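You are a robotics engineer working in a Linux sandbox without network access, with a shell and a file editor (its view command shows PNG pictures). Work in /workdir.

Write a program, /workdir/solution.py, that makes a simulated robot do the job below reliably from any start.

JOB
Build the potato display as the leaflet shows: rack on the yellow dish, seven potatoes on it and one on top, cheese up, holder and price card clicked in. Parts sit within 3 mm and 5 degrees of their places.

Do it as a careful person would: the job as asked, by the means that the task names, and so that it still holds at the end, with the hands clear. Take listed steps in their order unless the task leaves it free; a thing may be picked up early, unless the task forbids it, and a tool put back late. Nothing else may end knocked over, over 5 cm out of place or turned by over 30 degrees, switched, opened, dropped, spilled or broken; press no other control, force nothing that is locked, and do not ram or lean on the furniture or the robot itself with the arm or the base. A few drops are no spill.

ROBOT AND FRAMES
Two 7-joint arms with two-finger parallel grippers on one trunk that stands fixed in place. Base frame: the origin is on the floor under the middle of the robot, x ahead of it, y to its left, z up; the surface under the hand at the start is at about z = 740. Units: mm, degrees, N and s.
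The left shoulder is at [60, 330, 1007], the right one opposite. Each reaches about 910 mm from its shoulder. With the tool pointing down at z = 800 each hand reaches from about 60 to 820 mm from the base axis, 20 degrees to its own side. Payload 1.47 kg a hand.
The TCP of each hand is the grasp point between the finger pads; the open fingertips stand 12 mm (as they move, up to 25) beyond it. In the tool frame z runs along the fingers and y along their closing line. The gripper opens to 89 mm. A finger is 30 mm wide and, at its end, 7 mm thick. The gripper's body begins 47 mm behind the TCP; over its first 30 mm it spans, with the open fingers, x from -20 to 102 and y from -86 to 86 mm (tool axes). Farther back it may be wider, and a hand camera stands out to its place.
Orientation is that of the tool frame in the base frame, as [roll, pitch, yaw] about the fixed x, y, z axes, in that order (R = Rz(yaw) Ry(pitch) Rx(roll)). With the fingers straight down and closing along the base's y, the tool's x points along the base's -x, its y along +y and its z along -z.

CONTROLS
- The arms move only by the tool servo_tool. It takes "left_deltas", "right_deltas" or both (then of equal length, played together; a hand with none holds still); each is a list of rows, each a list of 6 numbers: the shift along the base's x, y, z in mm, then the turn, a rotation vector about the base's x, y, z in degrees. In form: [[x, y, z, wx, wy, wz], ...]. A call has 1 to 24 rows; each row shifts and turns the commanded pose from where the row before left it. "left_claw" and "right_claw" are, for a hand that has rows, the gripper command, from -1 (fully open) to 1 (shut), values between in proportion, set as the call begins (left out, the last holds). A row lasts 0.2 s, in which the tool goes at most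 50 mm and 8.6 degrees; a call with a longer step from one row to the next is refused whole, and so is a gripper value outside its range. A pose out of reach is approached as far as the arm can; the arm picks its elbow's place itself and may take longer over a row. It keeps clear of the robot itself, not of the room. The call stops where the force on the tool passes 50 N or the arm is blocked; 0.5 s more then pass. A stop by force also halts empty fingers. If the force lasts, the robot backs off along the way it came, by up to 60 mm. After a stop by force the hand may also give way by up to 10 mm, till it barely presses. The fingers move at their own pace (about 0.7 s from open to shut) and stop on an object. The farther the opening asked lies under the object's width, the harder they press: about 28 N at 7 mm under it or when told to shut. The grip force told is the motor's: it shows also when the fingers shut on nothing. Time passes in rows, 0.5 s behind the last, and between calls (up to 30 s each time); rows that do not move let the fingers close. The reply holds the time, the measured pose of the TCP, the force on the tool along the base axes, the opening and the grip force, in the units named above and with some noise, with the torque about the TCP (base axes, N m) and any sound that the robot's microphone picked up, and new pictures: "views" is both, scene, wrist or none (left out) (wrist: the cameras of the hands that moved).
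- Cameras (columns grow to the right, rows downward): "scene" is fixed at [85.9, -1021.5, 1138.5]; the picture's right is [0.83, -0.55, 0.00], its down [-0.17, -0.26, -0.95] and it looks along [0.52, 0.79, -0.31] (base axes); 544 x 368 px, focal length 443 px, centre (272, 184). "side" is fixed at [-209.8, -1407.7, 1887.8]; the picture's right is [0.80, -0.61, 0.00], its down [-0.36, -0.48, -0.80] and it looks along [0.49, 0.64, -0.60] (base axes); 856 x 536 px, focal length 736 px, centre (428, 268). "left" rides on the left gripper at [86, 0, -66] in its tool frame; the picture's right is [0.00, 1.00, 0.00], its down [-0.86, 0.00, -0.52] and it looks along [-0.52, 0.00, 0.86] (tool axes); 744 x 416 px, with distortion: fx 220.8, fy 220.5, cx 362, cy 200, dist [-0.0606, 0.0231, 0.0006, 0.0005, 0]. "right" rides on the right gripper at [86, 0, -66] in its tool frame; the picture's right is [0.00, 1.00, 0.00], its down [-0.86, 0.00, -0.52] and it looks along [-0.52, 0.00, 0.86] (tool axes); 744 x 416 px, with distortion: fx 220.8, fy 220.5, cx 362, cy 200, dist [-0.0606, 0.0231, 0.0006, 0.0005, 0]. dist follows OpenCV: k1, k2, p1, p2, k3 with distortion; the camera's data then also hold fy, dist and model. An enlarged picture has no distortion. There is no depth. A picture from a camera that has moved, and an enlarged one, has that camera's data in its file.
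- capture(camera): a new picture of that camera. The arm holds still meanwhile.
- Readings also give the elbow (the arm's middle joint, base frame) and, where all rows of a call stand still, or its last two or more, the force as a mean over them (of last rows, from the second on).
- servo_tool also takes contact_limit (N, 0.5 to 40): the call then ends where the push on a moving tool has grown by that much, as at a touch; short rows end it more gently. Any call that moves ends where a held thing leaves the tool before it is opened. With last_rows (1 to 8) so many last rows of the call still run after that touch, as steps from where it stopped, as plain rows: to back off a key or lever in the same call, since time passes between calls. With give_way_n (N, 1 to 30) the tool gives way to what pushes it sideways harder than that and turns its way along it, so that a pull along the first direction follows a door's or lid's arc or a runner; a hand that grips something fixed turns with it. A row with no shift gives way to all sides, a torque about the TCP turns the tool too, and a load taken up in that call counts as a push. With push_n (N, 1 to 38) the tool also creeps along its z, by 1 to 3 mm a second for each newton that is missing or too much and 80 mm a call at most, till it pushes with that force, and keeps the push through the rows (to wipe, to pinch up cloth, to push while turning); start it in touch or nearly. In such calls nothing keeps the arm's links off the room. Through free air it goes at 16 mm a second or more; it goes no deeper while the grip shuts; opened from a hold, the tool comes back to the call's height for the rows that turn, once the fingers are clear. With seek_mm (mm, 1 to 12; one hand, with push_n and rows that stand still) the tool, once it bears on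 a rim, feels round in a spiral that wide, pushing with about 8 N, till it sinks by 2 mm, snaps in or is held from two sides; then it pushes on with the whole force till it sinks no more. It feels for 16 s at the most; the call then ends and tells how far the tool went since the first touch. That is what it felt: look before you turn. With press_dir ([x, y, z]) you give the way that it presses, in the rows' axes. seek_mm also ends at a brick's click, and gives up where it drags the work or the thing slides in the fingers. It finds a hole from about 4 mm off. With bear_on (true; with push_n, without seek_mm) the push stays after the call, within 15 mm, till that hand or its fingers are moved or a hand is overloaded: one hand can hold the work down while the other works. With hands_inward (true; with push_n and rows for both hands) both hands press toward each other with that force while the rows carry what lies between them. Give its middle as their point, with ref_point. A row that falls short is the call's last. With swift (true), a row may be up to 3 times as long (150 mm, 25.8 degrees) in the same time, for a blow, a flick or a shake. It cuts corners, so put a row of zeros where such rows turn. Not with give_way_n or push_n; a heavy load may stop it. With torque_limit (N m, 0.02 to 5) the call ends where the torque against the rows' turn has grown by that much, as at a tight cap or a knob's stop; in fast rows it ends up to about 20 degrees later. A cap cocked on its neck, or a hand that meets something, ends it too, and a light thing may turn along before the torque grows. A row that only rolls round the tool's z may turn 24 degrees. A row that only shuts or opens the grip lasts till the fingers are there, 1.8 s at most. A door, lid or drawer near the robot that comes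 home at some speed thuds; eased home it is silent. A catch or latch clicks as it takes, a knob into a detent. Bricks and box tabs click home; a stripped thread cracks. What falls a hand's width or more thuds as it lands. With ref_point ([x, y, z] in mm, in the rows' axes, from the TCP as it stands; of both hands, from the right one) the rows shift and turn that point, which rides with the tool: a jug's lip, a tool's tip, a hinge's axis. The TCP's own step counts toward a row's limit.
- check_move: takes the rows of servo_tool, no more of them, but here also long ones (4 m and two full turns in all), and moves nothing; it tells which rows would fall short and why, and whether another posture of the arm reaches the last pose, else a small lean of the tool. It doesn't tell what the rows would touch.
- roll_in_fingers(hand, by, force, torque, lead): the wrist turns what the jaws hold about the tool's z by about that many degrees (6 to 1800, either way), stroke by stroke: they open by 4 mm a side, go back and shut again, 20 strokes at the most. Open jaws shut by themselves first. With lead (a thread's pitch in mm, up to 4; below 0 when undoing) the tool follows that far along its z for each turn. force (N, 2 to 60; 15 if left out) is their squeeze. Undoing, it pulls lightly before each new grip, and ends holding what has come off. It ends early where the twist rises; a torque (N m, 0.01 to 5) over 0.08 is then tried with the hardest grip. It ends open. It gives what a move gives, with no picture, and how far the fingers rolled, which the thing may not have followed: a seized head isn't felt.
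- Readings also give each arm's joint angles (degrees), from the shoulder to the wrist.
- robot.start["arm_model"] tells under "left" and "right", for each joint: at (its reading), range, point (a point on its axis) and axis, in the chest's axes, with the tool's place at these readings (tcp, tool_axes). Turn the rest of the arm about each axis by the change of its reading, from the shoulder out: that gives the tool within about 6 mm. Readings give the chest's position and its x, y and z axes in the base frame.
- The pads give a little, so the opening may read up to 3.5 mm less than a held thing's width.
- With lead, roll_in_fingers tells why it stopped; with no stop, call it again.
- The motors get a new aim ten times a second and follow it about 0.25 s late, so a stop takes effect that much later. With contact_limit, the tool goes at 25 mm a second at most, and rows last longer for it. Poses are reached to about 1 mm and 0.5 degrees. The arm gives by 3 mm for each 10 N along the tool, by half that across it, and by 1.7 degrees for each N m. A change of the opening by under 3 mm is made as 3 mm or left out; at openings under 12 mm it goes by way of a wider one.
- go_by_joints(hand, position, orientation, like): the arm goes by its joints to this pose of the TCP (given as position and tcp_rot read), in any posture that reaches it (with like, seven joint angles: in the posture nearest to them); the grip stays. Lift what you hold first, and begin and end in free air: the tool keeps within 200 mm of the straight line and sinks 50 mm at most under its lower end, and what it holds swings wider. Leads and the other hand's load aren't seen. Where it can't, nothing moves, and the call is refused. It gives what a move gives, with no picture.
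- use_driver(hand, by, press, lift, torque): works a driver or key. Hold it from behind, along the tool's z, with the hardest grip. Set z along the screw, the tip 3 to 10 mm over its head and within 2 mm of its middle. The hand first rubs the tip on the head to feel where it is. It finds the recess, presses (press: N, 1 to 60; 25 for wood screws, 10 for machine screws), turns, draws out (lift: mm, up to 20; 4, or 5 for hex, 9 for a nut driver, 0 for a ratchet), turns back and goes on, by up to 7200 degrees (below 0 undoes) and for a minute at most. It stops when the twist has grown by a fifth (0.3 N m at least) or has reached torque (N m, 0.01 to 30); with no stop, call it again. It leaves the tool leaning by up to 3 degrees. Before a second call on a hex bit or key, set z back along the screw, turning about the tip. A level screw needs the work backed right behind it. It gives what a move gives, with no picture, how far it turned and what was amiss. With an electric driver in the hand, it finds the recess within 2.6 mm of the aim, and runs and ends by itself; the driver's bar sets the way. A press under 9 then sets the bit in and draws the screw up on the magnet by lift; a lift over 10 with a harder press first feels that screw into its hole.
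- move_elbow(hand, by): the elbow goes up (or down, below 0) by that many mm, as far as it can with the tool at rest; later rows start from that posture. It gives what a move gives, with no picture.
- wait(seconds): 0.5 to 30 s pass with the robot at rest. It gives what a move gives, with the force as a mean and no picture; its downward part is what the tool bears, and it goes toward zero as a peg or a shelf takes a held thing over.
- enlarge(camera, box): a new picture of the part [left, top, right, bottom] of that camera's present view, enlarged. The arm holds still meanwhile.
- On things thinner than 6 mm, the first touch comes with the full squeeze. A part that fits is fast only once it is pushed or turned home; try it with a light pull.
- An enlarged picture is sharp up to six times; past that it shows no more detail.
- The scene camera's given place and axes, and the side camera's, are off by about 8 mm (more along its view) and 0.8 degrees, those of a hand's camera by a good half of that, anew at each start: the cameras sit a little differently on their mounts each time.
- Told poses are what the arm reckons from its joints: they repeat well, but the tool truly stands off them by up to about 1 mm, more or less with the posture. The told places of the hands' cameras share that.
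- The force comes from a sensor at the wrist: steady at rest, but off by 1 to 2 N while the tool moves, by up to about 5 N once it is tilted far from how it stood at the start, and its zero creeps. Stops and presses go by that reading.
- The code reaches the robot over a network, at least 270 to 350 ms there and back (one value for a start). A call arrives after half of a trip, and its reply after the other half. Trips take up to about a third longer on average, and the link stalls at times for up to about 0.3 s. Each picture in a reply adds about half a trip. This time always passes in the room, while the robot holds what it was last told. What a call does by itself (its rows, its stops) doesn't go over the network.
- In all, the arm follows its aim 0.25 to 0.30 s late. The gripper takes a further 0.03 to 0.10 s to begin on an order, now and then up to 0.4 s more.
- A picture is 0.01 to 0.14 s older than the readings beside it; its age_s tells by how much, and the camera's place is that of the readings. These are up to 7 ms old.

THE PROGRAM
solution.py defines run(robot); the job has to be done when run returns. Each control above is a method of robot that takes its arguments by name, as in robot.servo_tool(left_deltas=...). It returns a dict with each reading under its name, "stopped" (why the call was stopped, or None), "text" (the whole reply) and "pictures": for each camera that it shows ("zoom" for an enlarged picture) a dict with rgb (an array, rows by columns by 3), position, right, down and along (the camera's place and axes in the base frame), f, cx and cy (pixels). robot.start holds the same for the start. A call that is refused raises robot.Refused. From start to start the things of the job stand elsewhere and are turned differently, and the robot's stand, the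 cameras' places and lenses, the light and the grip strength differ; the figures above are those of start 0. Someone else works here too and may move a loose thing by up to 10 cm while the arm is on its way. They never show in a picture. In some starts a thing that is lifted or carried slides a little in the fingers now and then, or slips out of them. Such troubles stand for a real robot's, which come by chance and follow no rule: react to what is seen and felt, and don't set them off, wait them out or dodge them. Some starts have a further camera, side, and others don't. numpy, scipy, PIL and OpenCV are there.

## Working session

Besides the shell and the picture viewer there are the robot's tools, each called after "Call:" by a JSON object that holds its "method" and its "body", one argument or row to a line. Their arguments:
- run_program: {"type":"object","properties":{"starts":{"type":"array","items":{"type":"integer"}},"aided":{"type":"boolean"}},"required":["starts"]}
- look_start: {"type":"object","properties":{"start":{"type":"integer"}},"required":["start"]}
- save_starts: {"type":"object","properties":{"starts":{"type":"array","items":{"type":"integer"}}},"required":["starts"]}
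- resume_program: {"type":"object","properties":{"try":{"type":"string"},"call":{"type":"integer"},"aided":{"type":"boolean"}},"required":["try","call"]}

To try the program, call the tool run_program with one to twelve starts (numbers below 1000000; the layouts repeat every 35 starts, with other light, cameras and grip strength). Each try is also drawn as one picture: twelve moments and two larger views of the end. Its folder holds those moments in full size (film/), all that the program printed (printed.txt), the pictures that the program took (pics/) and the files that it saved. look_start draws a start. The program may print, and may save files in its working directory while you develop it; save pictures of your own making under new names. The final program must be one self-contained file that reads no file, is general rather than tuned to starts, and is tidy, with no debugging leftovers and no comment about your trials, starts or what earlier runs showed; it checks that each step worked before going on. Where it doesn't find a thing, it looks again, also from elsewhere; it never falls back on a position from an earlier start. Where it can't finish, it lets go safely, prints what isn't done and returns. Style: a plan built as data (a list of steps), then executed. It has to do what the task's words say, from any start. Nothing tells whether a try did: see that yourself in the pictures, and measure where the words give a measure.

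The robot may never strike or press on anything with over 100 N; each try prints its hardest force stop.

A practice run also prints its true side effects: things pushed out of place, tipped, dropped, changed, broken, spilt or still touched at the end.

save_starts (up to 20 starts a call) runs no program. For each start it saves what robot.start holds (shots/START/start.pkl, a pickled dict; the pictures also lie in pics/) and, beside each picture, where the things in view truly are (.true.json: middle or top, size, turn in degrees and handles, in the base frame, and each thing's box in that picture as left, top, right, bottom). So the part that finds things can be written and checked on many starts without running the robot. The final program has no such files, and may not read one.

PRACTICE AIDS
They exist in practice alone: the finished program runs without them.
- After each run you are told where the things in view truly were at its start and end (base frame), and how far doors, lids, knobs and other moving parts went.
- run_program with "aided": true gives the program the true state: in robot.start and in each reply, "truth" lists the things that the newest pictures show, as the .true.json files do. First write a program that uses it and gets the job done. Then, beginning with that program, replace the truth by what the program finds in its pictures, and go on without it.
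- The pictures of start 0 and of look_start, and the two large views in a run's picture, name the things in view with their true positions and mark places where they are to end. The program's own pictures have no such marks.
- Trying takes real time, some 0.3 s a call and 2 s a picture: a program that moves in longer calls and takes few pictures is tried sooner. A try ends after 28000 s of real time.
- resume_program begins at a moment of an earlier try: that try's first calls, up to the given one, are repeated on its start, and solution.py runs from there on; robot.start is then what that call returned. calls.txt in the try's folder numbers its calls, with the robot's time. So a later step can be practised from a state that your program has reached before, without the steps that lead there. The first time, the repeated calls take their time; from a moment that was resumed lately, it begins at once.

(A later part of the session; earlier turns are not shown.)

View /tmp/v.png

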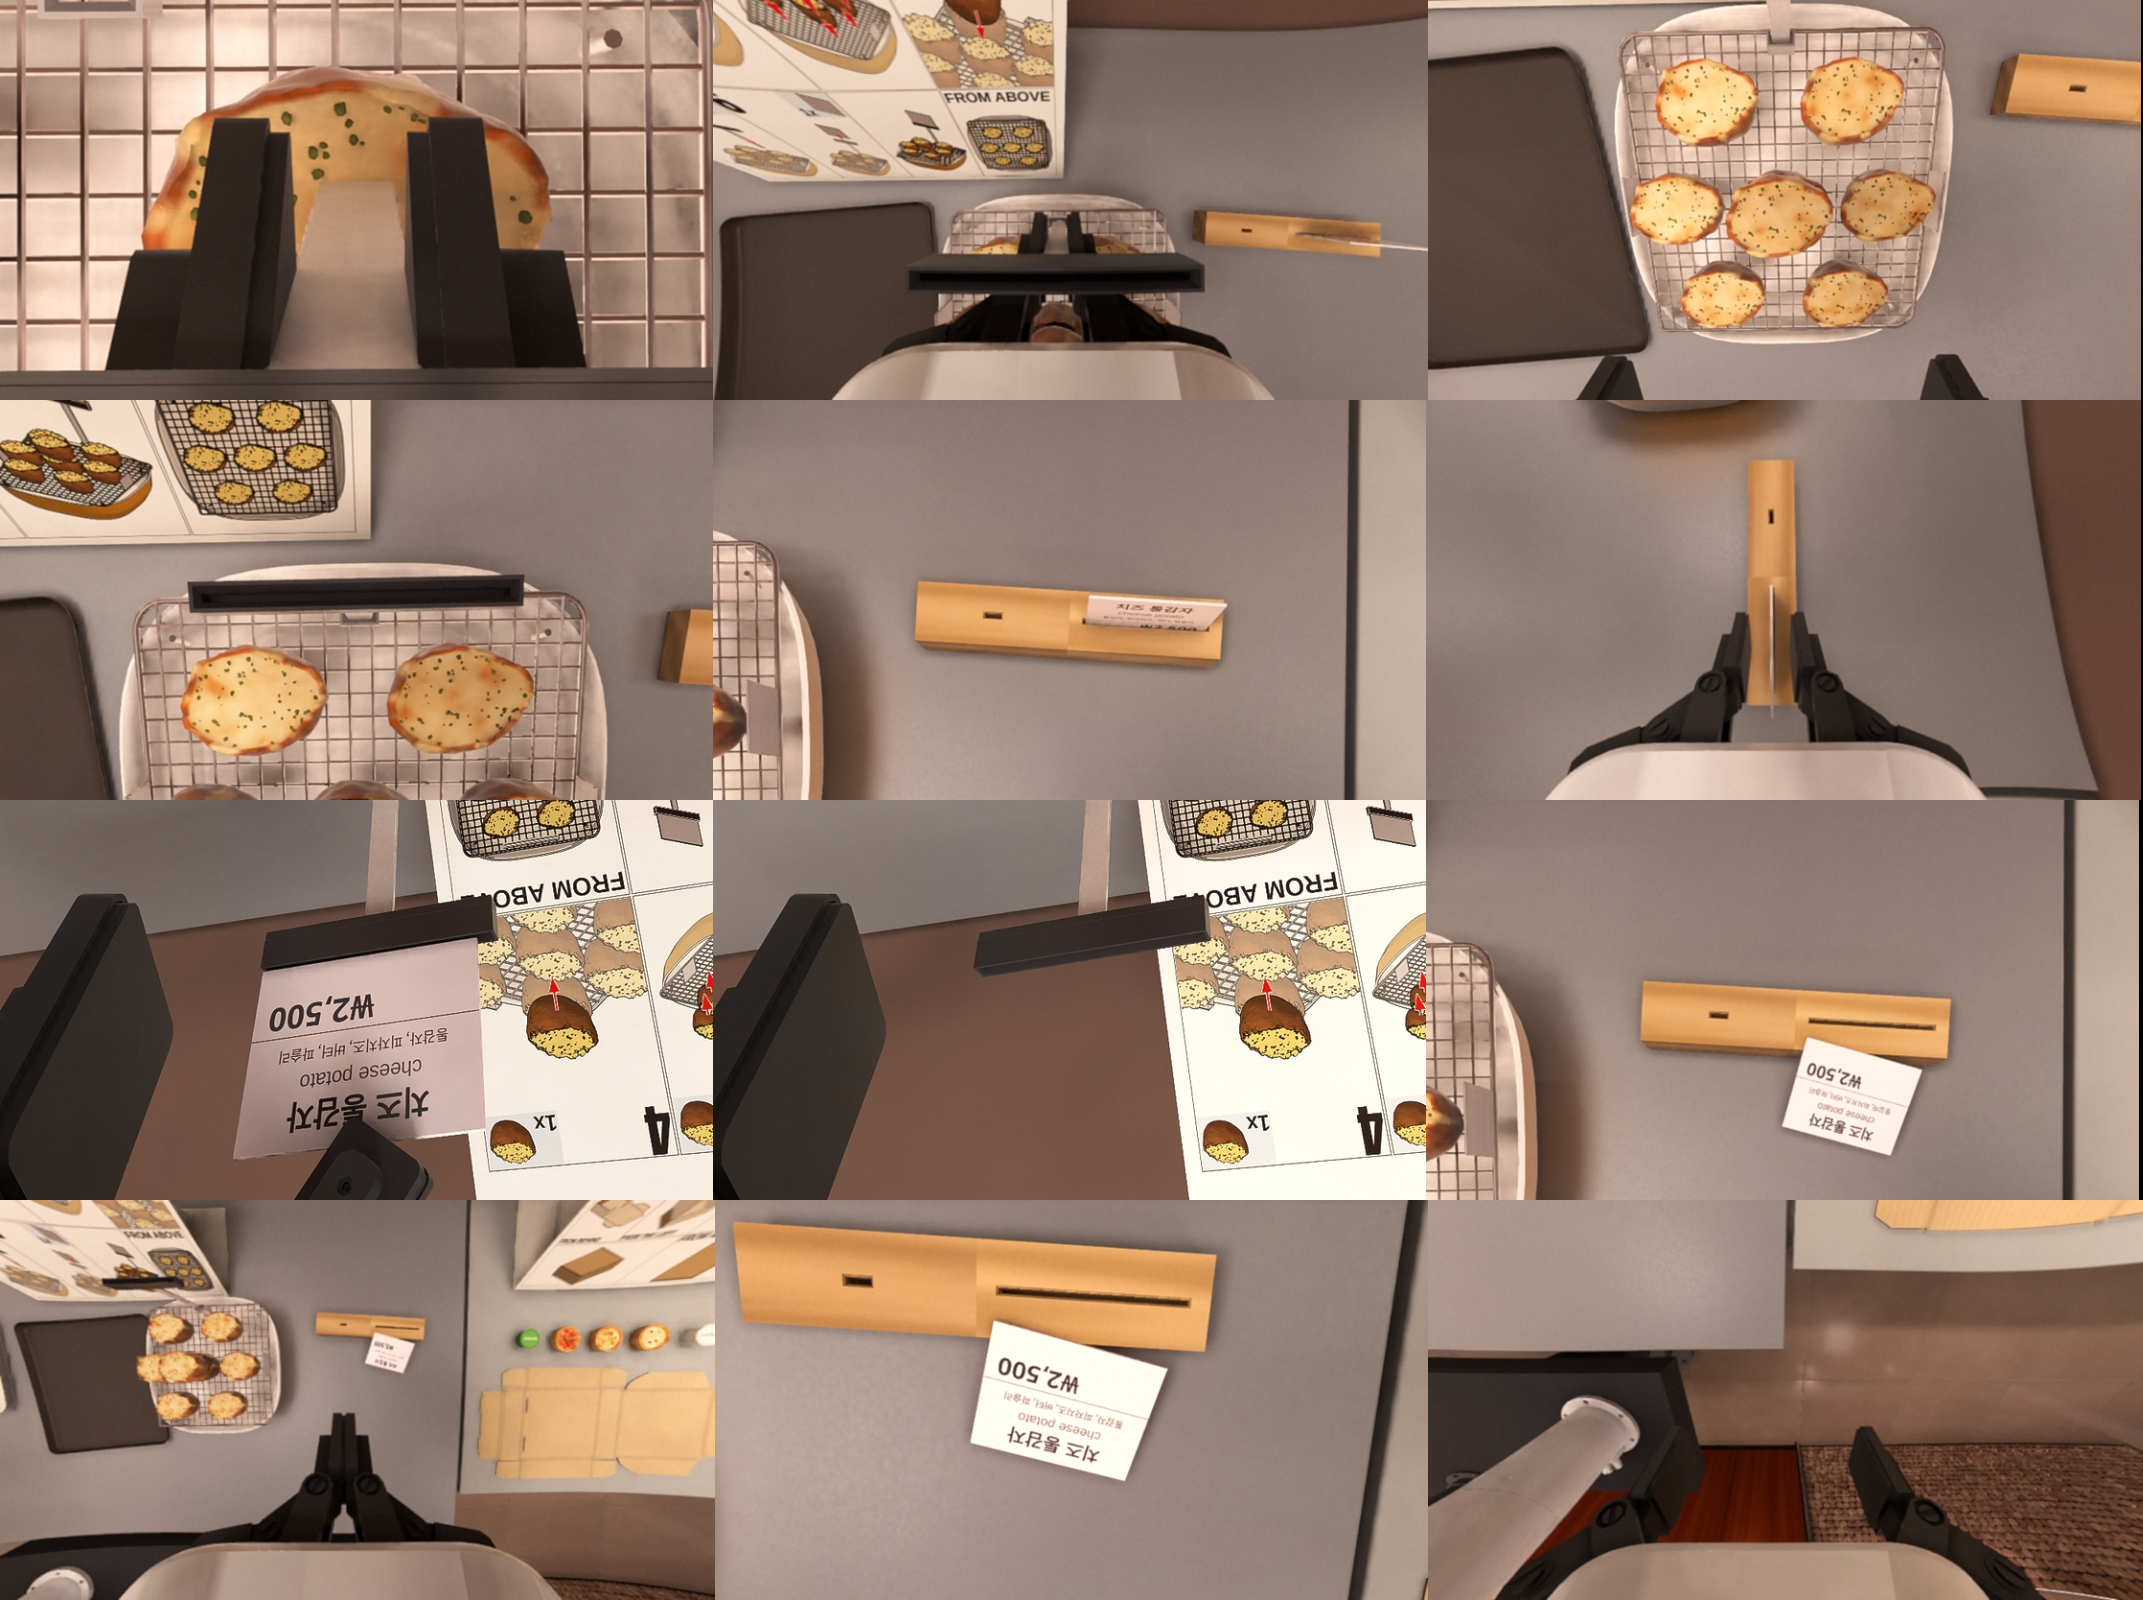

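```bash
cd /workdir/dev; cat mk.sh; cat dbg.py; cat res.sh; ./mk.sh dbg.py; tail -5 ../solution.py
```

```text
#!/bin/sh
cd /workdir/dev
ORDER="p0_head.py p1_geom.py p2_potato.py p3_calib.py p3_edges.py p4_rack.py p4_sign.py p5_hand.py p5_moves.py p6_job.py p7_plan.py"
cat $ORDER "$@" > ../solution.py
python3 -m pyflakes ../solution.py 2>/dev/null | head; python3 -c "import ast;ast.parse(open('../solution.py').read())"; wc -l ../solution.py


# ======== debugging hooks
import json as _json, functools as _ft, traceback as _tb, time as _time
from PIL import Image as _Image
np.set_printoptions(suppress=True, linewidth=200, precision=1)
TAG = ['x']
DEBUG = {}
_fo = fit_outline
def fit_outline(*a):
    r = _fo(*a); DEBUG['share'] = r[1]; return r
_count = [0]
TRUTH = {}
_log = open('log.txt', 'w'); _trace = open('trace.txt', 'w')
def log(*a):
    print(*a, file=_log, flush=True)


class Spy:
    def __init__(self, robot):
        self.__dict__['r'] = robot
        self.__dict__['hands'] = {}
        self.__dict__['n'] = [0]

    def __getattr__(self, k):
        v = getattr(self.r, k)
        if not callable(v) or k == 'Refused':
            return v

        def call(**kw):
            out = v(**kw)
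            self.n[0] += 1
            TRUTH['clock'], TRUTH['n'] = out.get('clock', TRUTH.get('clock')), self.n[0]
            if out.get('truth'):
                TRUTH['last'] = out['truth']
            for name, p in (out.get('pictures') or {}).items():
                cam = kw.get('camera', name)
                _count[0] += 1
                f = '%03d_%s_%s%s' % (_count[0], TAG[-1], cam[0], 'z' if name == 'zoom' else 'w')
                TRUTH['pic'] = f
                _Image.fromarray(p['rgb']).save(f + '.png', compress_level=1)
                d = {a: (b.tolist() if hasattr(b, 'tolist') else b) for a, b in p.items() if a != 'rgb'}
                d['truth'] = out.get('truth')
                for n, h in self.hands.items():
                    d['h_' + n] = dict(tcp=h.read('position'), rot=h.read('tcp_rot'), width=h.read('width'), mount=h.mount.tolist(), load=None if h.load is None else h.load.tolist())
                d['cam'] = cam
                d['job'] = {a: getattr(JOB[0], a).tolist() for a in ('dish', 'rack', 'block', 'holder') if getattr(JOB[0], a, None) is not None}
                _json.dump(d, open(f + '.json', 'w'))
            if k == 'go_by_joints':
                log('    joints #%d %.0fs' % (self.n[0], out['clock']), kw['hand'], np.round(out[kw['hand'] + '_joint angles']).astype(int).tolist(), out[kw['hand'] + '_position'], out['stopped'])
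            if k == 'servo_tool':
                n = 'left' if 'left_deltas' in kw else 'right'
                print(self.n[0], '%.0f' % out['clock'], TAG[-1], n[0], len(kw[n + '_deltas']), out[n + '_position'], out[n + '_tcp_rot'], 'F', out[n + '_contact_force'], 'w', out[n + '_width'], np.round(out[n + '_joint angles']).astype(int).tolist(), out['stopped'] and out['stopped'][:60], file=_trace, flush=True)
                notes = [l for l in out['text'].split('\n') if 'joints allow' not in l and not ('force on the tool changed' in l and TAG[-1] in ('setpotato', 'setrack', 'moveaside', 'drag', 'takelyingholder')) and not l.startswith(('left_', 'right_', 'chest', 'clock'))]
                n = 'left' if 'left_deltas' in kw else 'right'
                q = np.round(out[n + '_joint angles']).astype(int).tolist()
                if abs(q[4]) > 140 or abs(q[6]) > 172:
                    if TRUTH.get('q') != q: notes.append('WRIST')
                    TRUTH['q'] = q
                notes = [n for n in notes if not n.startswith('stops so far')]
                if notes:
                    log('    ! #%d %s %.0fs %s' % (self.n[0], TAG[-1], out['clock'], n[0]), out[n + '_position'], out[n + '_contact_force'], out[n + '_width'], q, ' | '.join(notes)[:170])
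            return out
        return call


def true(name, near=None):
    T = [t for t in TRUTH.get('last', []) if t['name'] == name]
    if near is not None:
        T.sort(key=lambda t: norm(np.array(t['centre']) - near[:3] + (0, 0, 20)))
    return T[0] if T else None


def brief(t):
    return '' if t is None else 'T(%d %d %d yaw %d tilt %d)' % (*t['centre'], t['yaw'], t['tilt'])


def show(P):
    return 'None' if P is None else '(%.1f %.1f %.1f yaw %.1f tilt %.1f)' % (*P[:3, 3], yaw_of(P), tilt_of(P))


def six(M):
    return np.round(np.r_[M[:3, 3], Rotation.from_matrix(M[:3, :3]).as_rotvec(degrees=True)], 1).tolist()


def _tagged(name, f):
    @_ft.wraps(f)
    def g(*a, **k):
        TAG.append(name)
        try:
            return f(*a, **k)
        finally:
            TAG.pop()
    return g


for _n in ('find_dish', 'find_loose_rack', 'find_block', 'fetch_potato', 'fallen_potato', 'move_aside', 'take_potato', 'take_holder', 'line_up_holder', 'line_up_card', 'recover', 'click_in', 'find_fallen', 'drag', 'pinch_card', 'take_card', 'take_lying_holder', 'pick_up_holder'):
    setattr(Job, _n, _tagged(_n.replace('_', ''), getattr(Job, _n)))


def _told(name, thing):
    f = globals()[name]
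    def g(*a, **k):
        DEBUG['share'] = -1
        r = f(*a, **k)
        P = r[0] if isinstance(r, tuple) else r
        extra = (0 if r[1] is None else len(r[1])) if isinstance(r, tuple) else '%.2f' % DEBUG['share']
        if name == 'see_outline' and TAG[-1] in ('finddish', 'findblock', 'findfallen'): return r
        log('   ', TRUTH.get('pic'), name, show(P), extra, brief(true(thing, None if P is None else P[:3, 3])) if thing else '')
        return r
    globals()[name] = g


for _n, _t in (('see_potato', 'cheese potato'), ('see_dish', 'square yellow dish'), ('see_rack', 'potato rack'), ('see_block', 'slotted block'), ('see_outline', None), ('see_lying_card', 'cheese potato price card'), ('see_lying_holder', 'card holder'), ('see_table_edge', None)):
    _told(_n, _t)

_fd = see_face_down
def see_face_down(*a):
    r = _fd(*a); log('    FACEDOWN', TRUTH.get('pic'), show(r[0]) if r else None, '%.2f' % DEBUG['share'], brief(true('cheese potato', a[1][:3, 3]))); return r
_tp = Job.take_potato
def _take(self, potato, grip):
    log('    GRIP', show(potato), grip.hand.name, grip[1:])
    return _tp(self, potato, grip)
Job.take_potato = _take

_sm = solve_mount
def solve_mount(*a):
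    r = _sm(*a); log('    mount', six(r[0]), '%.2f' % r[1]); return r

_sh = Hand.seen_holding
def _seen(self, pose, name):
    before = self.load
    _sh(self, pose, name)
    log('    in hand', name, six(inv(before) @ self.load))
Hand.seen_holding = _seen

_ce = Job.close_enough
def _close(self, pose, place, *a):
    r = _ce(self, pose, place, *a)
    if pose is not None: log('    OFF', TAG[-1], six(inv(place) @ pose), r)
    return r
Job.close_enough = _close

def _tinit(self, complaint):
    Exception.__init__(self, complaint); log('  TROUBLE #%d' % TRUTH.get('n', 0), TAG, complaint)
Trouble.__init__ = _tinit

JOB = [None]
DROPS = []      # (name, condition(hand, pose), extra twist): practice drops, in order
_take2, _follow = Hand.take, Hand.follow
def _take3(self, thing, least, most, name):
    _take2(self, thing, least, most, name); self.what = name
Hand.take = _take3
def _follow2(self, poses, **o):
    if DROPS and self.load is not None and getattr(self, 'what', None) == DROPS[0][0]:
        for k, p in enumerate(poses):
            if DROPS[0][1](self, p @ self.load):
                d = DROPS.pop(0); w = self.load_width
                _follow(self, poses[:k + 1], **o)
                if len(d) > 2: _follow(self, self.path(self.aim @ self.load @ twist(d[2]) @ inv(self.load), 20, 8, (0, 0, 0)))
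                log('  DROP', d[0], show(self.aim @ self.load))
                self.send([[0] * 6] * 2, width=min(OPEN, w + 25)); self.send([[0, 0, 10, 0, 0, 0]] * 3); self.send([[0] * 6], width=max(0, w - 14))
                self.aim = self.pose
                return False
    return _follow(self, poses, **o)
Hand.follow = _follow2
def lifted(h): return lambda hand, p: p[2, 3] - hand.source[2, 3] >= h
def carried(d): return lambda hand, p: apart(p, hand.source) >= d
_init = Job.__init__
def _new(self, robot):
    _init(self, robot); JOB[0] = self; robot.hands.update(left=self.left, right=self.right)
Job.__init__ = _new


def _step(s):
    def act(*a):
        log('ACT', s.name, '#%d %.0fs' % (TRUTH.get('n', 0), TRUTH.get('clock', 0)), 'R', np.round(JOB[0].right.read('joint angles')).astype(int).tolist(), np.round(JOB[0].right.read('elbow')).astype(int).tolist())
        return s.action(*a)
    def check(*a):
        r = s.check(*a)
        if r: log('DONE', s.name, '#%d %.0fs' % (TRUTH.get('n', 0), TRUTH.get('clock', 0)))
        return r
    return s._replace(check=_tagged(s.check.__name__.replace('_', ''), check), action=_tagged(s.action.__name__.replace('_', ''), act))
PLAN = [_step(s) for s in PLAN]

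import pickle as _pk, base64 as _b64, copy as _cp
RESUME = None; EXTRA = {}; KEEP = 99; SHIFT = 0
_co = carry_out
def carry_out(job, step, troubles):
    k = ALL.index(step)
    st = {a: b for a, b in job.__dict__.items() if a not in ('left', 'right') and not isinstance(b, View)}
    for n in ('left', 'right'):
        h = getattr(job, n)
        st[n] = {a: b for a, b in h.__dict__.items() if a not in ('robot', 'reply', 'lens')}
        st[n]['lens'] = {a: b for a, b in h.lens.__dict__.items() if a != 'rgb'}
        st[n]['reply'] = {a: b for a, b in h.reply.items() if a not in ('pictures', 'truth')}
    _pk.dump((k, st), open('state_%02d_call%d.pkl' % (k, TRUTH.get('n', 0)), 'wb'))
    return _co(job, step, troubles)
ALL = list(PLAN)

def _restored(self, robot):
    k, st = _pk.loads(_b64.b64decode(RESUME))
    for n in ('left', 'right'):
        self.clicked = set(); self.card = None; self.doubts = collections.Counter(); h = Hand.__new__(Hand); h.heard_snap = False; h.__dict__.update(st[n]); h.robot = robot
        h.lens = View.__new__(View); h.lens.__dict__.update(st[n]['lens']); h.lens.rgb = np.zeros((416, 744, 3))
        st[n] = h
    self.__dict__.update(st); self.__dict__.update(EXTRA); JOB[0] = self; robot.hands.update(left=self.left, right=self.right)

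_run = run
def run(robot):
    t = _time.time()
    if RESUME:
        Job.__init__ = _restored
        del PLAN[:_pk.loads(_b64.b64decode(RESUME))[0] + SHIFT]
        del PLAN[KEEP:]
    try:
        _run(Spy(robot))
    except Exception:
        log(_tb.format_exc()); print('CRASH', _tb.format_exc()[-300:])
    log('real %.0f s' % (_time.time() - t))
def once(n, f): return lambda hand, p: len(JOB[0].filled) >= n and f(hand, p)
def tumbles(robot_seed, count, first=0):
    g = np.random.default_rng(robot_seed)
    return [('potato', once(n, lifted(g.uniform(45, 110))), [0, 0, 0, *g.uniform(-22, 22, 2), 0]) for n in sorted(g.integers(first, 8, count))]

_dc = Job.drag_card
def _drag(self, card, stop, spin):
    log('    DRAG to', np.round(stop[:2]), 'spin %.0f' % spin); return _dc(self, card, stop, spin)
Job.drag_card = _drag

_vi = View.__init__
def _vinit(self, *a):
    _vi(self, *a); self.pic = TRUTH.get('pic')
View.__init__ = _vinit
_rec, _depth = open('seen.pkl', 'wb'), [0]
def _plain(x):
    if isinstance(x, View): return ('VIEW', x.pic)
    if callable(x): return ('FUNC', 'blackness' if x.__name__ == '<lambda>' else x.__name__)
    if isinstance(x, list) and x and all(isinstance(y, np.ndarray) and y.shape == (4, 4) for y in x): return ('POSES', np.array(x, 'f4'))
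    if isinstance(x, list): return [_plain(y) for y in x]
    if isinstance(x, tuple): return tuple(_plain(y) for y in x)
    return x
def _recorded(name):
    f = globals()[name]
    def g(*a, **k):
        if _depth[0]: return f(*a, **k)
        a = [list(x) if hasattr(x, '__next__') else x for x in a]
        _depth[0] += 1
        try: r = f(*a, **k)
        finally: _depth[0] -= 1
        _pk.dump((name, TAG[-1], _plain(a), k, r), _rec); _rec.flush()
        return r
    globals()[name] = g
for _n in ('see_dish', 'see_rack', 'see_lying_rack', 'dish_still_at', 'see_block', 'see_potato', 'see_face_down', 'see_standing_holder', 'see_standing_card', 'see_set_holder', 'see_card_at_bar', 'see_lying_card', 'see_lying_holder', 'see_table_edge', 'see_outline', 'spot_dish', 'spot_rack', 'spot_block', 'spot_potatoes'):
    _recorded(_n)
#!/bin/sh
# res.sh RUN STEP : debug build that resumes from a saved state
cd /workdir/dev; f=$(ls ../runs/$1/state_$2_*.pkl); echo $f
./mk.sh dbg.py; echo "RESUME = '$(base64 -w0 $f)'" >> ../solution.py
2462 ../solution.py
        _pk.dump((name, TAG[-1], _plain(a), k, r), _rec); _rec.flush()
        return r
    globals()[name] = g
for _n in ('see_dish', 'see_rack', 'see_lying_rack', 'dish_still_at', 'see_block', 'see_potato', 'see_face_down', 'see_standing_holder', 'see_standing_card', 'see_set_holder', 'see_card_at_bar', 'see_lying_card', 'see_lying_holder', 'see_table_edge', 'see_outline', 'spot_dish', 'spot_rack', 'spot_block', 'spot_potatoes'):
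    _recorded(_n)
```

Call:
{"method": "run_program", "body": {
  "starts": [313],
  "aided": true
}}

```text
start 313: the program ran to its end; ended at 1196 s after 781 calls; force stops 0; side effects: none; picture: runs/068_start313/film.png
truly, at the start (base frame, mm): square yellow dish middle [613.0, -114.0, 776.0], turned -89.0 degrees; potato rack middle [513.0, -429.0, 765.0], turned -120.0 degrees; cheese potato middle [485.0, 103.0, 764.0], turned -172.0 degrees; cheese potato middle [478.0, 188.0, 764.0], turned -179.0 degrees; cheese potato middle [469.0, 271.0, 764.0], turned 6.0 degrees; cheese potato middle [583.0, 111.0, 764.0], turned -175.0 degrees; cheese potato middle [574.0, 194.0, 764.0], turned 1.0 degrees; cheese potato middle [568.0, 283.0, 764.0], turned -170.0 degrees; cheese potato middle [679.0, 117.0, 764.0], turned 9.0 degrees; cheese potato middle [673.0, 206.0, 764.0], turned -177.0 degrees; card holder middle [762.0, -358.0, 811.0], turned -70.0 degrees; cheese potato price card middle [802.0, -466.0, 781.0], turned -70.0 degrees; uncapped kale pouch middle [557.0, 450.0, 806.0], turned -87.0 degrees; dark baking tray middle [575.0, 195.0, 746.0], turned -85.0 degrees; uncapped kale pouch middle [627.0, 450.0, 806.0], turned -92.0 degrees; uncapped kale pouch middle [697.0, 450.0, 806.0], turned -89.0 degrees
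truly, at the end (base frame, mm): square yellow dish middle [613.0, -114.0, 776.0], turned -89.0 degrees; potato rack middle [613.0, -113.0, 820.0], turned -90.0 degrees; cheese potato middle [542.0, -160.0, 835.0], turned -90.0 degrees; cheese potato middle [541.0, -64.0, 835.0], turned -90.0 degrees; cheese potato middle [680.0, -65.0, 835.0], turned -90.0 degrees; cheese potato middle [681.0, -159.0, 835.0], turned -90.0 degrees; cheese potato middle [612.0, -191.0, 835.0], turned -90.0 degrees; cheese potato middle [609.0, -35.0, 835.0], turned -90.0 degrees; cheese potato middle [612.0, -113.0, 835.0], turned -90.0 degrees; cheese potato middle [611.0, -113.0, 874.0], turned -90.0 degrees; card holder middle [720.0, -112.0, 881.0], turned -90.0 degrees; cheese potato price card middle [719.0, -112.0, 969.0], turned -90.0 degrees; uncapped kale pouch middle [557.0, 450.0, 806.0], turned -87.0 degrees; uncapped carrot pouch middle [557.0, 570.0, 806.0], turned -93.0 degrees; uncapped kale pouch middle [627.0, 450.0, 806.0], turned -92.0 degrees; uncapped carrot pouch middle [627.0, 570.0, 806.0], turned -88.0 degrees
truly, parts that move: pizza box inner wall turns from 90 (shut) to 0 (open) degrees: 0 at the start, 0 to 0 on the way, 0 at the end; pizza box wall top turns from 90 (shut) to 0 (open) degrees: -0 at the start, -0 to -0 on the way, -0 at the end; pizza box front wall turns from 90 (shut) to 0 (open) degrees: -0 at the start, -0 to -0 on the way, -0 at the end; pizza box right front ear turns from 90 (shut) to 0 (open) degrees: -0 at the start, -0 to -0 on the way, -0 at the end; pizza box left front ear turns from 90 (shut) to 0 (open) degrees: -0 at the start, -0 to -0 on the way, -0 at the end
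front right potato on the rack: the left hand was stopped
The potato display is built.
```

```bash
cd /workdir/runs/068_start313; grep -n -A30 'ACT price' log.txt | cut -c1-200; ls *lineupcard*; cat ../067_start313/pics/749_zoom.json; cat /workdir/dev/lib.py; cat /workdir/dev/p3_edges.py; sed -n 1,114p /workdir/dev/p1_geom.py
```

```text
213:ACT price card clicked in #711 1081s R [32, 16, -11, 95, -5, 51, 24] [177, -269, 1274]
214-    130_findblock_rz see_block (697.9 -423.2 768.0 yaw -93.4 tilt 0.0) 0.91 T(698 -423 754 yaw -93 tilt 0)
215-    130_findblock_rz see_outline (694.4 -480.8 746.0 yaw -93.5 tilt 0.0) 1.00 
216-    131_takecard_rw see_outline (698.9 -422.7 768.0 yaw -92.9 tilt 0.0) 0.91 
217-    132_lineupcard_lz see_outline (718.6 -110.6 814.7 yaw -89.5 tilt 0.2) 0.98 
218-    132_lineupcard_lz see_outline (717.3 -107.3 959.9 yaw -89.6 tilt 2.9) 0.82 
219-    in hand card [-2.9, 0.0, -3.4, -0.0, 3.1, 0.0]
220-    133_lineupcard_lz see_outline (718.6 -110.6 814.7 yaw -89.5 tilt 0.2) 0.98 
221-    133_lineupcard_lz see_outline (717.6 -111.3 960.0 yaw -89.6 tilt 0.4) 1.00 
222-    in hand card [1.0, 0.0, -0.8, -0.0, -0.1, -0.0]
223-    134_lineupcard_lz see_outline (718.6 -110.6 814.6 yaw -89.5 tilt 0.2) 0.98 
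224-    134_lineupcard_lz see_outline (718.3 -110.0 960.8 yaw -89.6 tilt 0.3) 0.99 
225-    in hand card [-0.2, 0.0, -0.1, -0.0, 0.1, 0.0]
226-    ! #753 clickin 1145s r [718.6, -110.9, 1011.4] [0.8, -0.9, 7.8] 2.0 [27, 49, -42, 52, 62, 90, -96] heard: snap
227-    135_cardsits_lz see_outline (718.6 -111.0 815.1 yaw -89.5 tilt 0.3) 0.99 
228-    135_cardsits_lz see_outline (718.6 -110.2 933.5 yaw -89.5 tilt 0.3) 0.91 
229-    OFF cardsits [-0.1, -0.0, -0.5, -0.0, -0.0, 0.0] True
230-DONE price card clicked in #758 1152s
231-    136_findblock_rz see_block (697.7 -423.1 768.0 yaw -93.4 tilt 0.0) 0.92 T(698 -423 754 yaw -93 tilt 0)
232-ACT block back in its place #763 1164s R [29, -24, -38, 134, -16, 36, 0] [4, -398, 1291]
233-    137_findblock_rz see_block (780.6 -410.6 768.0 yaw -70.0 tilt 0.0) 0.90 T(781 -411 754 yaw -70 tilt 0)
234-DONE block back in its place #772 1183s
235-DONE dish back in its place #772 1183s
236-ACT hands clear #772 1183s R [24, 0, -38, 116, 12, 36, -22] [110, -343, 1300]
237-DONE hands clear #781 1195s
238-real 575 s
132_lineupcard_lz.json
132_lineupcard_lz.png
133_lineupcard_lz.json
133_lineupcard_lz.png
134_lineupcard_lz.json
134_lineupcard_lz.png
{"position": [459.6, -10.9, 1094.3], "right": [0.2347, 0.972, 0.0005], "down": [0.6753, -0.1634, 0.7192], "along": [0.6992, -0.1685, -0.6948], "f": 819.9, "cx": 486.5, "cy": -63.2, "age_s": 0.025}import glob as _g, os as _o
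for _f in sorted(_g.glob(_o.path.dirname(_o.path.abspath(__file__))+'/p[0-9]*_*.py')): exec(compile(open(_f).read(),_f,'exec'))
from util import load, sheet, truth
from PIL import Image
import time, json, glob, os
np.set_printoptions(suppress=True,linewidth=170,precision=2)
def tr(p,name,near=None):
    T=[t for t in (p.get('truth') or []) if t['name']==name]
    if near is not None: T.sort(key=lambda t:np.hypot(*(np.array(t['centre'][:2])-near[:2])))
    return T[0] if T else None
def tcp_of(p): return frame(Rotation.from_euler('xyz',p['rot'],degrees=True).as_matrix(),p['tcp'])
def draw(view,pts,im=None,col=(0,255,0),k=1):
    if im is None: im=cv2.resize(view.rgb.astype('u1'),None,fx=k,fy=k,interpolation=cv2.INTER_CUBIC)
    for u,v in (view.project(np.reshape(pts,(-1,3)))+0.5)*k-0.5:
        if -5<u<5000 and -5<v<5000: cv2.circle(im,(int(u*16),int(v*16)),14,col,-1,cv2.LINE_AA,4)
    return im
def lv(f):
    p=load(f); return p,View(p,np.array(p['h_'+p['cam']]['mount']) if 'cam' in p else np.eye(4))
def show(P): return 'None' if P is None else '(%.1f %.1f %.1f yaw %.1f tilt %.1f)' % (*P[:3, 3], yaw_of(P), tilt_of(P))
def brief(t): return None if t is None else (t['centre'], t['yaw'], t['tilt'])
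def pics(run,n): return sorted(glob.glob(f'../runs/{run}/*{n}*.json'))
_M={}
def mount9(s):
    """rough mount for run 009 from potato pictures and the truth"""
    if s not in _M:
        S=[]
        for f in pics(f'009_start{s}','pot?_[ad]'):
            p=load(f); v=View(p); T=tcp_of(p); t=tr(p,'cheese potato',T[:3,3])
            if t is None or np.hypot(*(np.array(t['centre'][:2])-T[:2,3]))>8: continue
            c=np.array(t['centre'])+[0,0,21]; P,pts,seen=see_potato(v,any_way_round(level(*c)),30)
            if P is not None: S.append((v,apply(level(*c,t['yaw'])@level(0.6,1.4,0),pts),seen))
        r=least_squares(lambda x:np.r_[np.concatenate([(v.project(X,v.told@twist(x))-u).ravel()/4 for v,X,u in S]),x[3:]*8],np.zeros(6))
        _M[s]=twist(r.x)
    return _M[s]
def l9(s,n):
    p=load(f'../runs/009_start{s}/{n}'); return p,View(p,mount9(s))
def grid(files,out,cols=2,w=744):
    ims=[Image.open(f).convert('RGB') for f in files]
    ims=[i.resize((w,int(i.height*w/i.width))) for i in ims]
    h=max(i.height for i in ims); rows=(len(ims)+cols-1)//cols
    S=Image.new('RGB',(cols*w,rows*h))
    for k,i in enumerate(ims): S.paste(i,((k%cols)*w,(k//cols)*h))
    S.save(out)


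# ---------------------------------------------------------------- fitting outlines to pictures

def outline(segments, spacing):
    """Points along straight segments, each with the direction of its segment."""
    rows = []
    for start, end in np.array(segments, float):
        count = max(1, round(norm(end - start) / spacing))
        rows += [[*(start + (end - start) * (k + 0.5) / count), *(end - start) / norm(end - start)] for k in range(count)]
    return np.array(rows)


def loop(corners):
    return list(zip(corners, np.roll(corners, -1, 0)))


def wire_response(profiles):
    """High where a profile crosses something thin, be it lighter or darker than its ground."""
    ground = np.median(profiles, 1, keepdims=True)
    return gaussian_filter1d(norm(profiles - ground, axis=-1), 2.5, axis=1)


def whiteness(rgb):
    return rgb[..., 2]


def lightness(rgb):
    return 100 * np.log(rgb[..., 2] + 20)


def woodiness(rgb):
    return 200 * (rgb[..., 0] - rgb[..., 2]) / (rgb[..., 0] + rgb[..., 2] + 30)


def greyness(rgb):
    return -woodiness(rgb)


def blackness(view, part=0.45):
    """A quality that is highest on all that is as dark as the holder's bar, so that the slot in it makes no edge."""
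    floor = part * np.median(view.rgb.max(-1))
    return lambda rgb: -60 * np.log(np.maximum(rgb.max(-1), floor))


def likeness(view, plane, half):
    """A quality that is highest at the colour that a patch of a plane has between its print and shadows."""
    colour = np.percentile(np.nan_to_num(view.plan(view.rgb, plane, half, 2)).reshape(-1, 3), 80, 0)
    return lambda rgb: -60 * norm(np.log((rgb + 20) / (colour + 20)), axis=-1)


def trace(view, pose, model, response, reach):
    """Looks across each point of a model for its line; returns those that are found, with pixel and normal."""
    points, along = apply(pose, model[:, :3]), model[:, 3:6] @ pose[:3, :3].T
    across = np.cross(points - view.pose[:3, 3], along)
    across /= norm(across, axis=1, keepdims=True)
    step = max(0.25, reach / 16)
    offsets = np.arange(-16, 17) * step
    strip = points[:, None] + offsets[:, None] * across[:, None]
    profiles = np.mean([view.sample(view.rgb, strip + slide * along[:, None]) for slide in (-2, -1, 0, 1, 2)], 0)
    inside = np.isfinite(profiles).all((1, 2))
    strength = response(np.nan_to_num(profiles))
    best = (strength * np.exp(-0.5 * (offsets / reach) ** 2))[:, 1:-1].argmax(1) + 1
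    before, peak, after = (strength[np.arange(len(best)), best + k] for k in (-1, 0, 1))
    offset = offsets[best] + step * np.clip((before - after) / np.minimum(2 * (before + after - 2 * peak), -1e-6), -1, 1)
    found = inside & (peak > 5) & (np.abs(offset) < 1.1 * reach)
    pixels = view.project(points + offset[:, None] * across)
    tangent = view.project(points + offset[:, None] * across + along) - pixels
    normal = tangent[:, ::-1] * (1, -1) / (norm(tangent, axis=1, keepdims=True) + 1e-9)
    size = np.abs(((view.project(points + across) - view.project(points)) * normal).sum(1)) + 1e-9
    return model[found, :3], pixels[found], (normal / size[:, None])[found], inside.sum()


def fit_outline(looks, pose, reaches, free):
    """Fits a pose to looks (a view, a model and a response each); returns it with the share of the models that agrees."""
    free, share = [AXES.index(axis) for axis in free], 0
    for reach in reaches:
        traces = [(view, *trace(view, pose, model, response, reach)) for view, model, response in looks]

        def moved(change):
            values = np.zeros(6)
            values[free] = change
            return pose @ twist(values)

        def misfit(change):
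            trial = moved(change)
            return np.concatenate([((view.project(apply(trial, points)) - pixels) * normal).sum(1)
                                   for view, points, pixels, normal, _ in traces] + [change * 0.05])

        fit = least_squares(misfit, np.zeros(len(free)), loss='cauchy', f_scale=reach / 4, max_nfev=12)
        pose = moved(fit.x)
        share = (np.abs(fit.fun[:-len(free)]) < 0.7).sum() / max(20, sum(t[-1] for t in traces))
    return pose, share


def drop_of(quality):
    return lambda profiles: -4 * gaussian_filter1d(quality(profiles), 1.5, axis=1, order=1)


def see_outline(looks, guesses, free, gap=2, least=0.5, tries=1):
    """The pose near one of the guesses at which each look's quality drops across its model's outline, or None."""
    score = 0
    for view, model, quality in looks:
        points = np.array([apply(guess, model[:, :3]) for guess in guesses])
        across = np.cross(points - view.pose[:3, 3], np.array([model[:, 3:] @ guess[:3, :3].T for guess in guesses]))
        across *= gap / norm(across, axis=-1, keepdims=True)
        image = cv2.GaussianBlur(quality(view.rgb), (0, 0), max(0.6, 0.5 * gap * view.scale(points[0].mean(0))))
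        score += np.nansum(np.clip(view.sample(image, points - across) - view.sample(image, points + across), -25, 25), 1)
    looks = [(view, model, drop_of(quality)) for view, model, quality in looks]
    for start in (guesses[k] for k in np.argsort(-score)[:tries]):
        pose, share = fit_outline(looks, start, (2 * gap, max(gap, 2), 2, 2), free)
        if share > least and apart(pose, start) < 6 * gap:
            return pose
    return None


def nearby(pose, **ranges):
    """Poses round one, in steps along or about its own axes; each range is a span and a step."""
    steps = [np.arange(-span, span + 1e-6, step) for span, step in (ranges.get(axis, (0, 1)) for axis in AXES)]
    return [pose @ twist(values) for values in itertools.product(*steps)]


def peaks(score, count, gap):
    """The highest cells of a map, no two closer than the gap."""
    score, found = np.nan_to_num(score, nan=-np.inf), []
    rows, columns = np.indices(score.shape)
    for _ in range(count):
        row, column = np.unravel_index(score.argmax(), score.shape)
        found.append((score[row, column], row, column))
        score[np.hypot(rows - row, columns - column) < gap] = -np.inf
    return found


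def stand_out(image, inner, outer):
    """How far an image's mean under one stencil exceeds its mean under another, for each place."""
    known = np.isfinite(image).astype(np.float32)
    means = []
    for stencil in (inner, outer):
        stencil = stencil.astype(np.float32) / stencil.sum()
        total, cover = (cv2.filter2D(layer, -1, stencil, borderType=cv2.BORDER_CONSTANT)
                        for layer in (np.nan_to_num(image), known))
        means.append(np.where(cover > 0.5, total / np.maximum(cover, 0.5), np.nan))
    return means[0] - means[1]


def stencil_axes(radius, step, yaw=0):
    x, y = np.mgrid[-(radius // step):radius // step + 1, -(radius // step):radius // step + 1] * step
    cos, sin = np.cos(np.radians(yaw)), np.sin(np.radians(yaw))
    return x * cos + y * sin, y * cos - x * sin


def table_map(view, image, height, step):
    """An image redrawn on a level plane over the work table."""
    return view.plan(image, level(*TABLE_MIDDLE, height), TABLE_HALF, step)


def table_point(row, column, step):
    return np.array(TABLE_MIDDLE) - TABLE_HALF + step * np.array([row, column])


# ---------------------------------------------------------------- geometry

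def turn(axis, degrees):
    return cv2.Rodrigues(np.radians(degrees) * np.eye(3)['xyz'.index(axis)])[0]


def frame(axes=np.eye(3), origin=(0, 0, 0)):
    pose = np.eye(4)
    pose[:3, :3], pose[:3, 3] = axes, origin
    return pose


def level(x, y, z, yaw=0):
    """An upright pose."""
    return frame(turn('z', yaw), (x, y, z))


def twist(values):
    """The pose given by three shifts and a rotation vector."""
    return frame(Rotation.from_rotvec(values[3:], degrees=True).as_matrix(), values[:3])


def shifted(pose, x=0, y=0, z=0):
    """The pose moved along the base's axes."""
    return level(x, y, z) @ pose


def apply(pose, points):
    return np.asarray(points, float) @ pose[:3, :3].T + pose[:3, 3]


def placed(pose, balls):
    """Balls (rows of x, y, z and radius) that are given in a pose's axes, in the base frame."""
    balls = np.array(balls, float)
    return np.c_[apply(pose, balls[:, :3]), balls[:, 3]]


def wrap(angle, period=360):
    return (angle + period / 2) % period - period / 2


def yaw_of(pose):
    return np.degrees(np.arctan2(pose[1, 0] - pose[0, 1], pose[0, 0] + pose[1, 1]))


def tilt_of(pose):
    return np.degrees(np.arccos(np.clip(pose[2, 2], -1, 1)))


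def upright(pose, z=None):
    return level(pose[0, 3], pose[1, 3], pose[2, 3] if z is None else z, yaw_of(pose))


def apart(a, b):
    """Level distance between two poses."""
    return norm(a[:2, 3] - b[:2, 3])


def angle_between(a, b):
    return np.degrees(Rotation.from_matrix(a[:3, :3].T @ b[:3, :3]).magnitude())


def line(start, end, count):
    return np.linspace(start, end, count)


class View:
    """A picture and the place of its camera."""

    def __init__(self, picture, mount=np.eye(4)):
        self.rgb = np.asarray(picture['rgb'])[..., :3].astype(np.float32)
        axes = np.array([picture['right'], picture['down'], picture['along']], float).T
        self.told = frame(Rotation.from_matrix(axes).as_matrix(), picture['position'])
        self.pose = self.told @ mount
        self.focal = np.array([picture['f'], picture.get('fy') or picture['f']], float)
        self.centre = np.array([picture['cx'], picture['cy']], float) - 0.5
        self.lens = np.zeros(5) if picture.get('dist') is None else np.array(picture['dist'], float)

    def project(self, points, camera=None):
        local = apply(inv(self.pose if camera is None else camera), points)
        depth = np.maximum(local[..., 2], 1e-3)
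        x, y = np.clip(local[..., 0] / depth, -9, 9), np.clip(local[..., 1] / depth, -9, 9)
        k1, k2, p1, p2, k3 = self.lens
        r2 = x * x + y * y
        gain = 1 + r2 * (k1 + r2 * (k2 + r2 * k3))
        bent = [x * gain + 2 * p1 * x * y + p2 * (r2 + 2 * x * x), y * gain + p1 * (r2 + 2 * y * y) + 2 * p2 * x * y]
        return np.stack(bent, -1) * self.focal + self.centre

    def rays(self, pixels):
        plain = ((np.asarray(pixels, float) - self.centre) / self.focal).reshape(-1, 1, 2)
        plain = cv2.undistortPointsIter(plain, np.eye(3), self.lens, None, None, (3, 30, 1e-8))
        return np.c_[plain.reshape(-1, 2), np.ones(len(plain))] @ self.pose[:3, :3].T

    def on_plane(self, rays, plane):
        """Where rays from the camera meet the x-y plane of a pose, in that pose's axes."""
        eye, rays = apply(inv(plane), self.pose[:3, 3]), rays @ plane[:3, :3]
        return eye[:2] - rays[:, :2] * eye[2] / rays[:, 2:]

    def scale(self, point):
        """Pixels to the millimetre at a point."""
        return self.focal[0] / max(apply(inv(self.pose), point)[2], 20)

    def sample(self, image, points):
        """The image's values at a 2-D array of points; NaN outside the picture."""
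        pixels = np.clip(self.project(points), -9, 9999).astype(np.float32)
        return cv2.remap(image.astype(np.float32), pixels, None, cv2.INTER_LINEAR, borderValue=(np.nan,) * 4)

    def plan(self, image, plane, half, step):
        """The image redrawn on a plane: rows along its x, columns along its y."""
        x, y = (np.arange(-h, h + step / 2, step) for h in half)
        grid = np.stack([*np.meshgrid(x, y, indexing='ij'), np.zeros((len(x), len(y)))], -1)
        return self.sample(image, apply(plane, grid))
```

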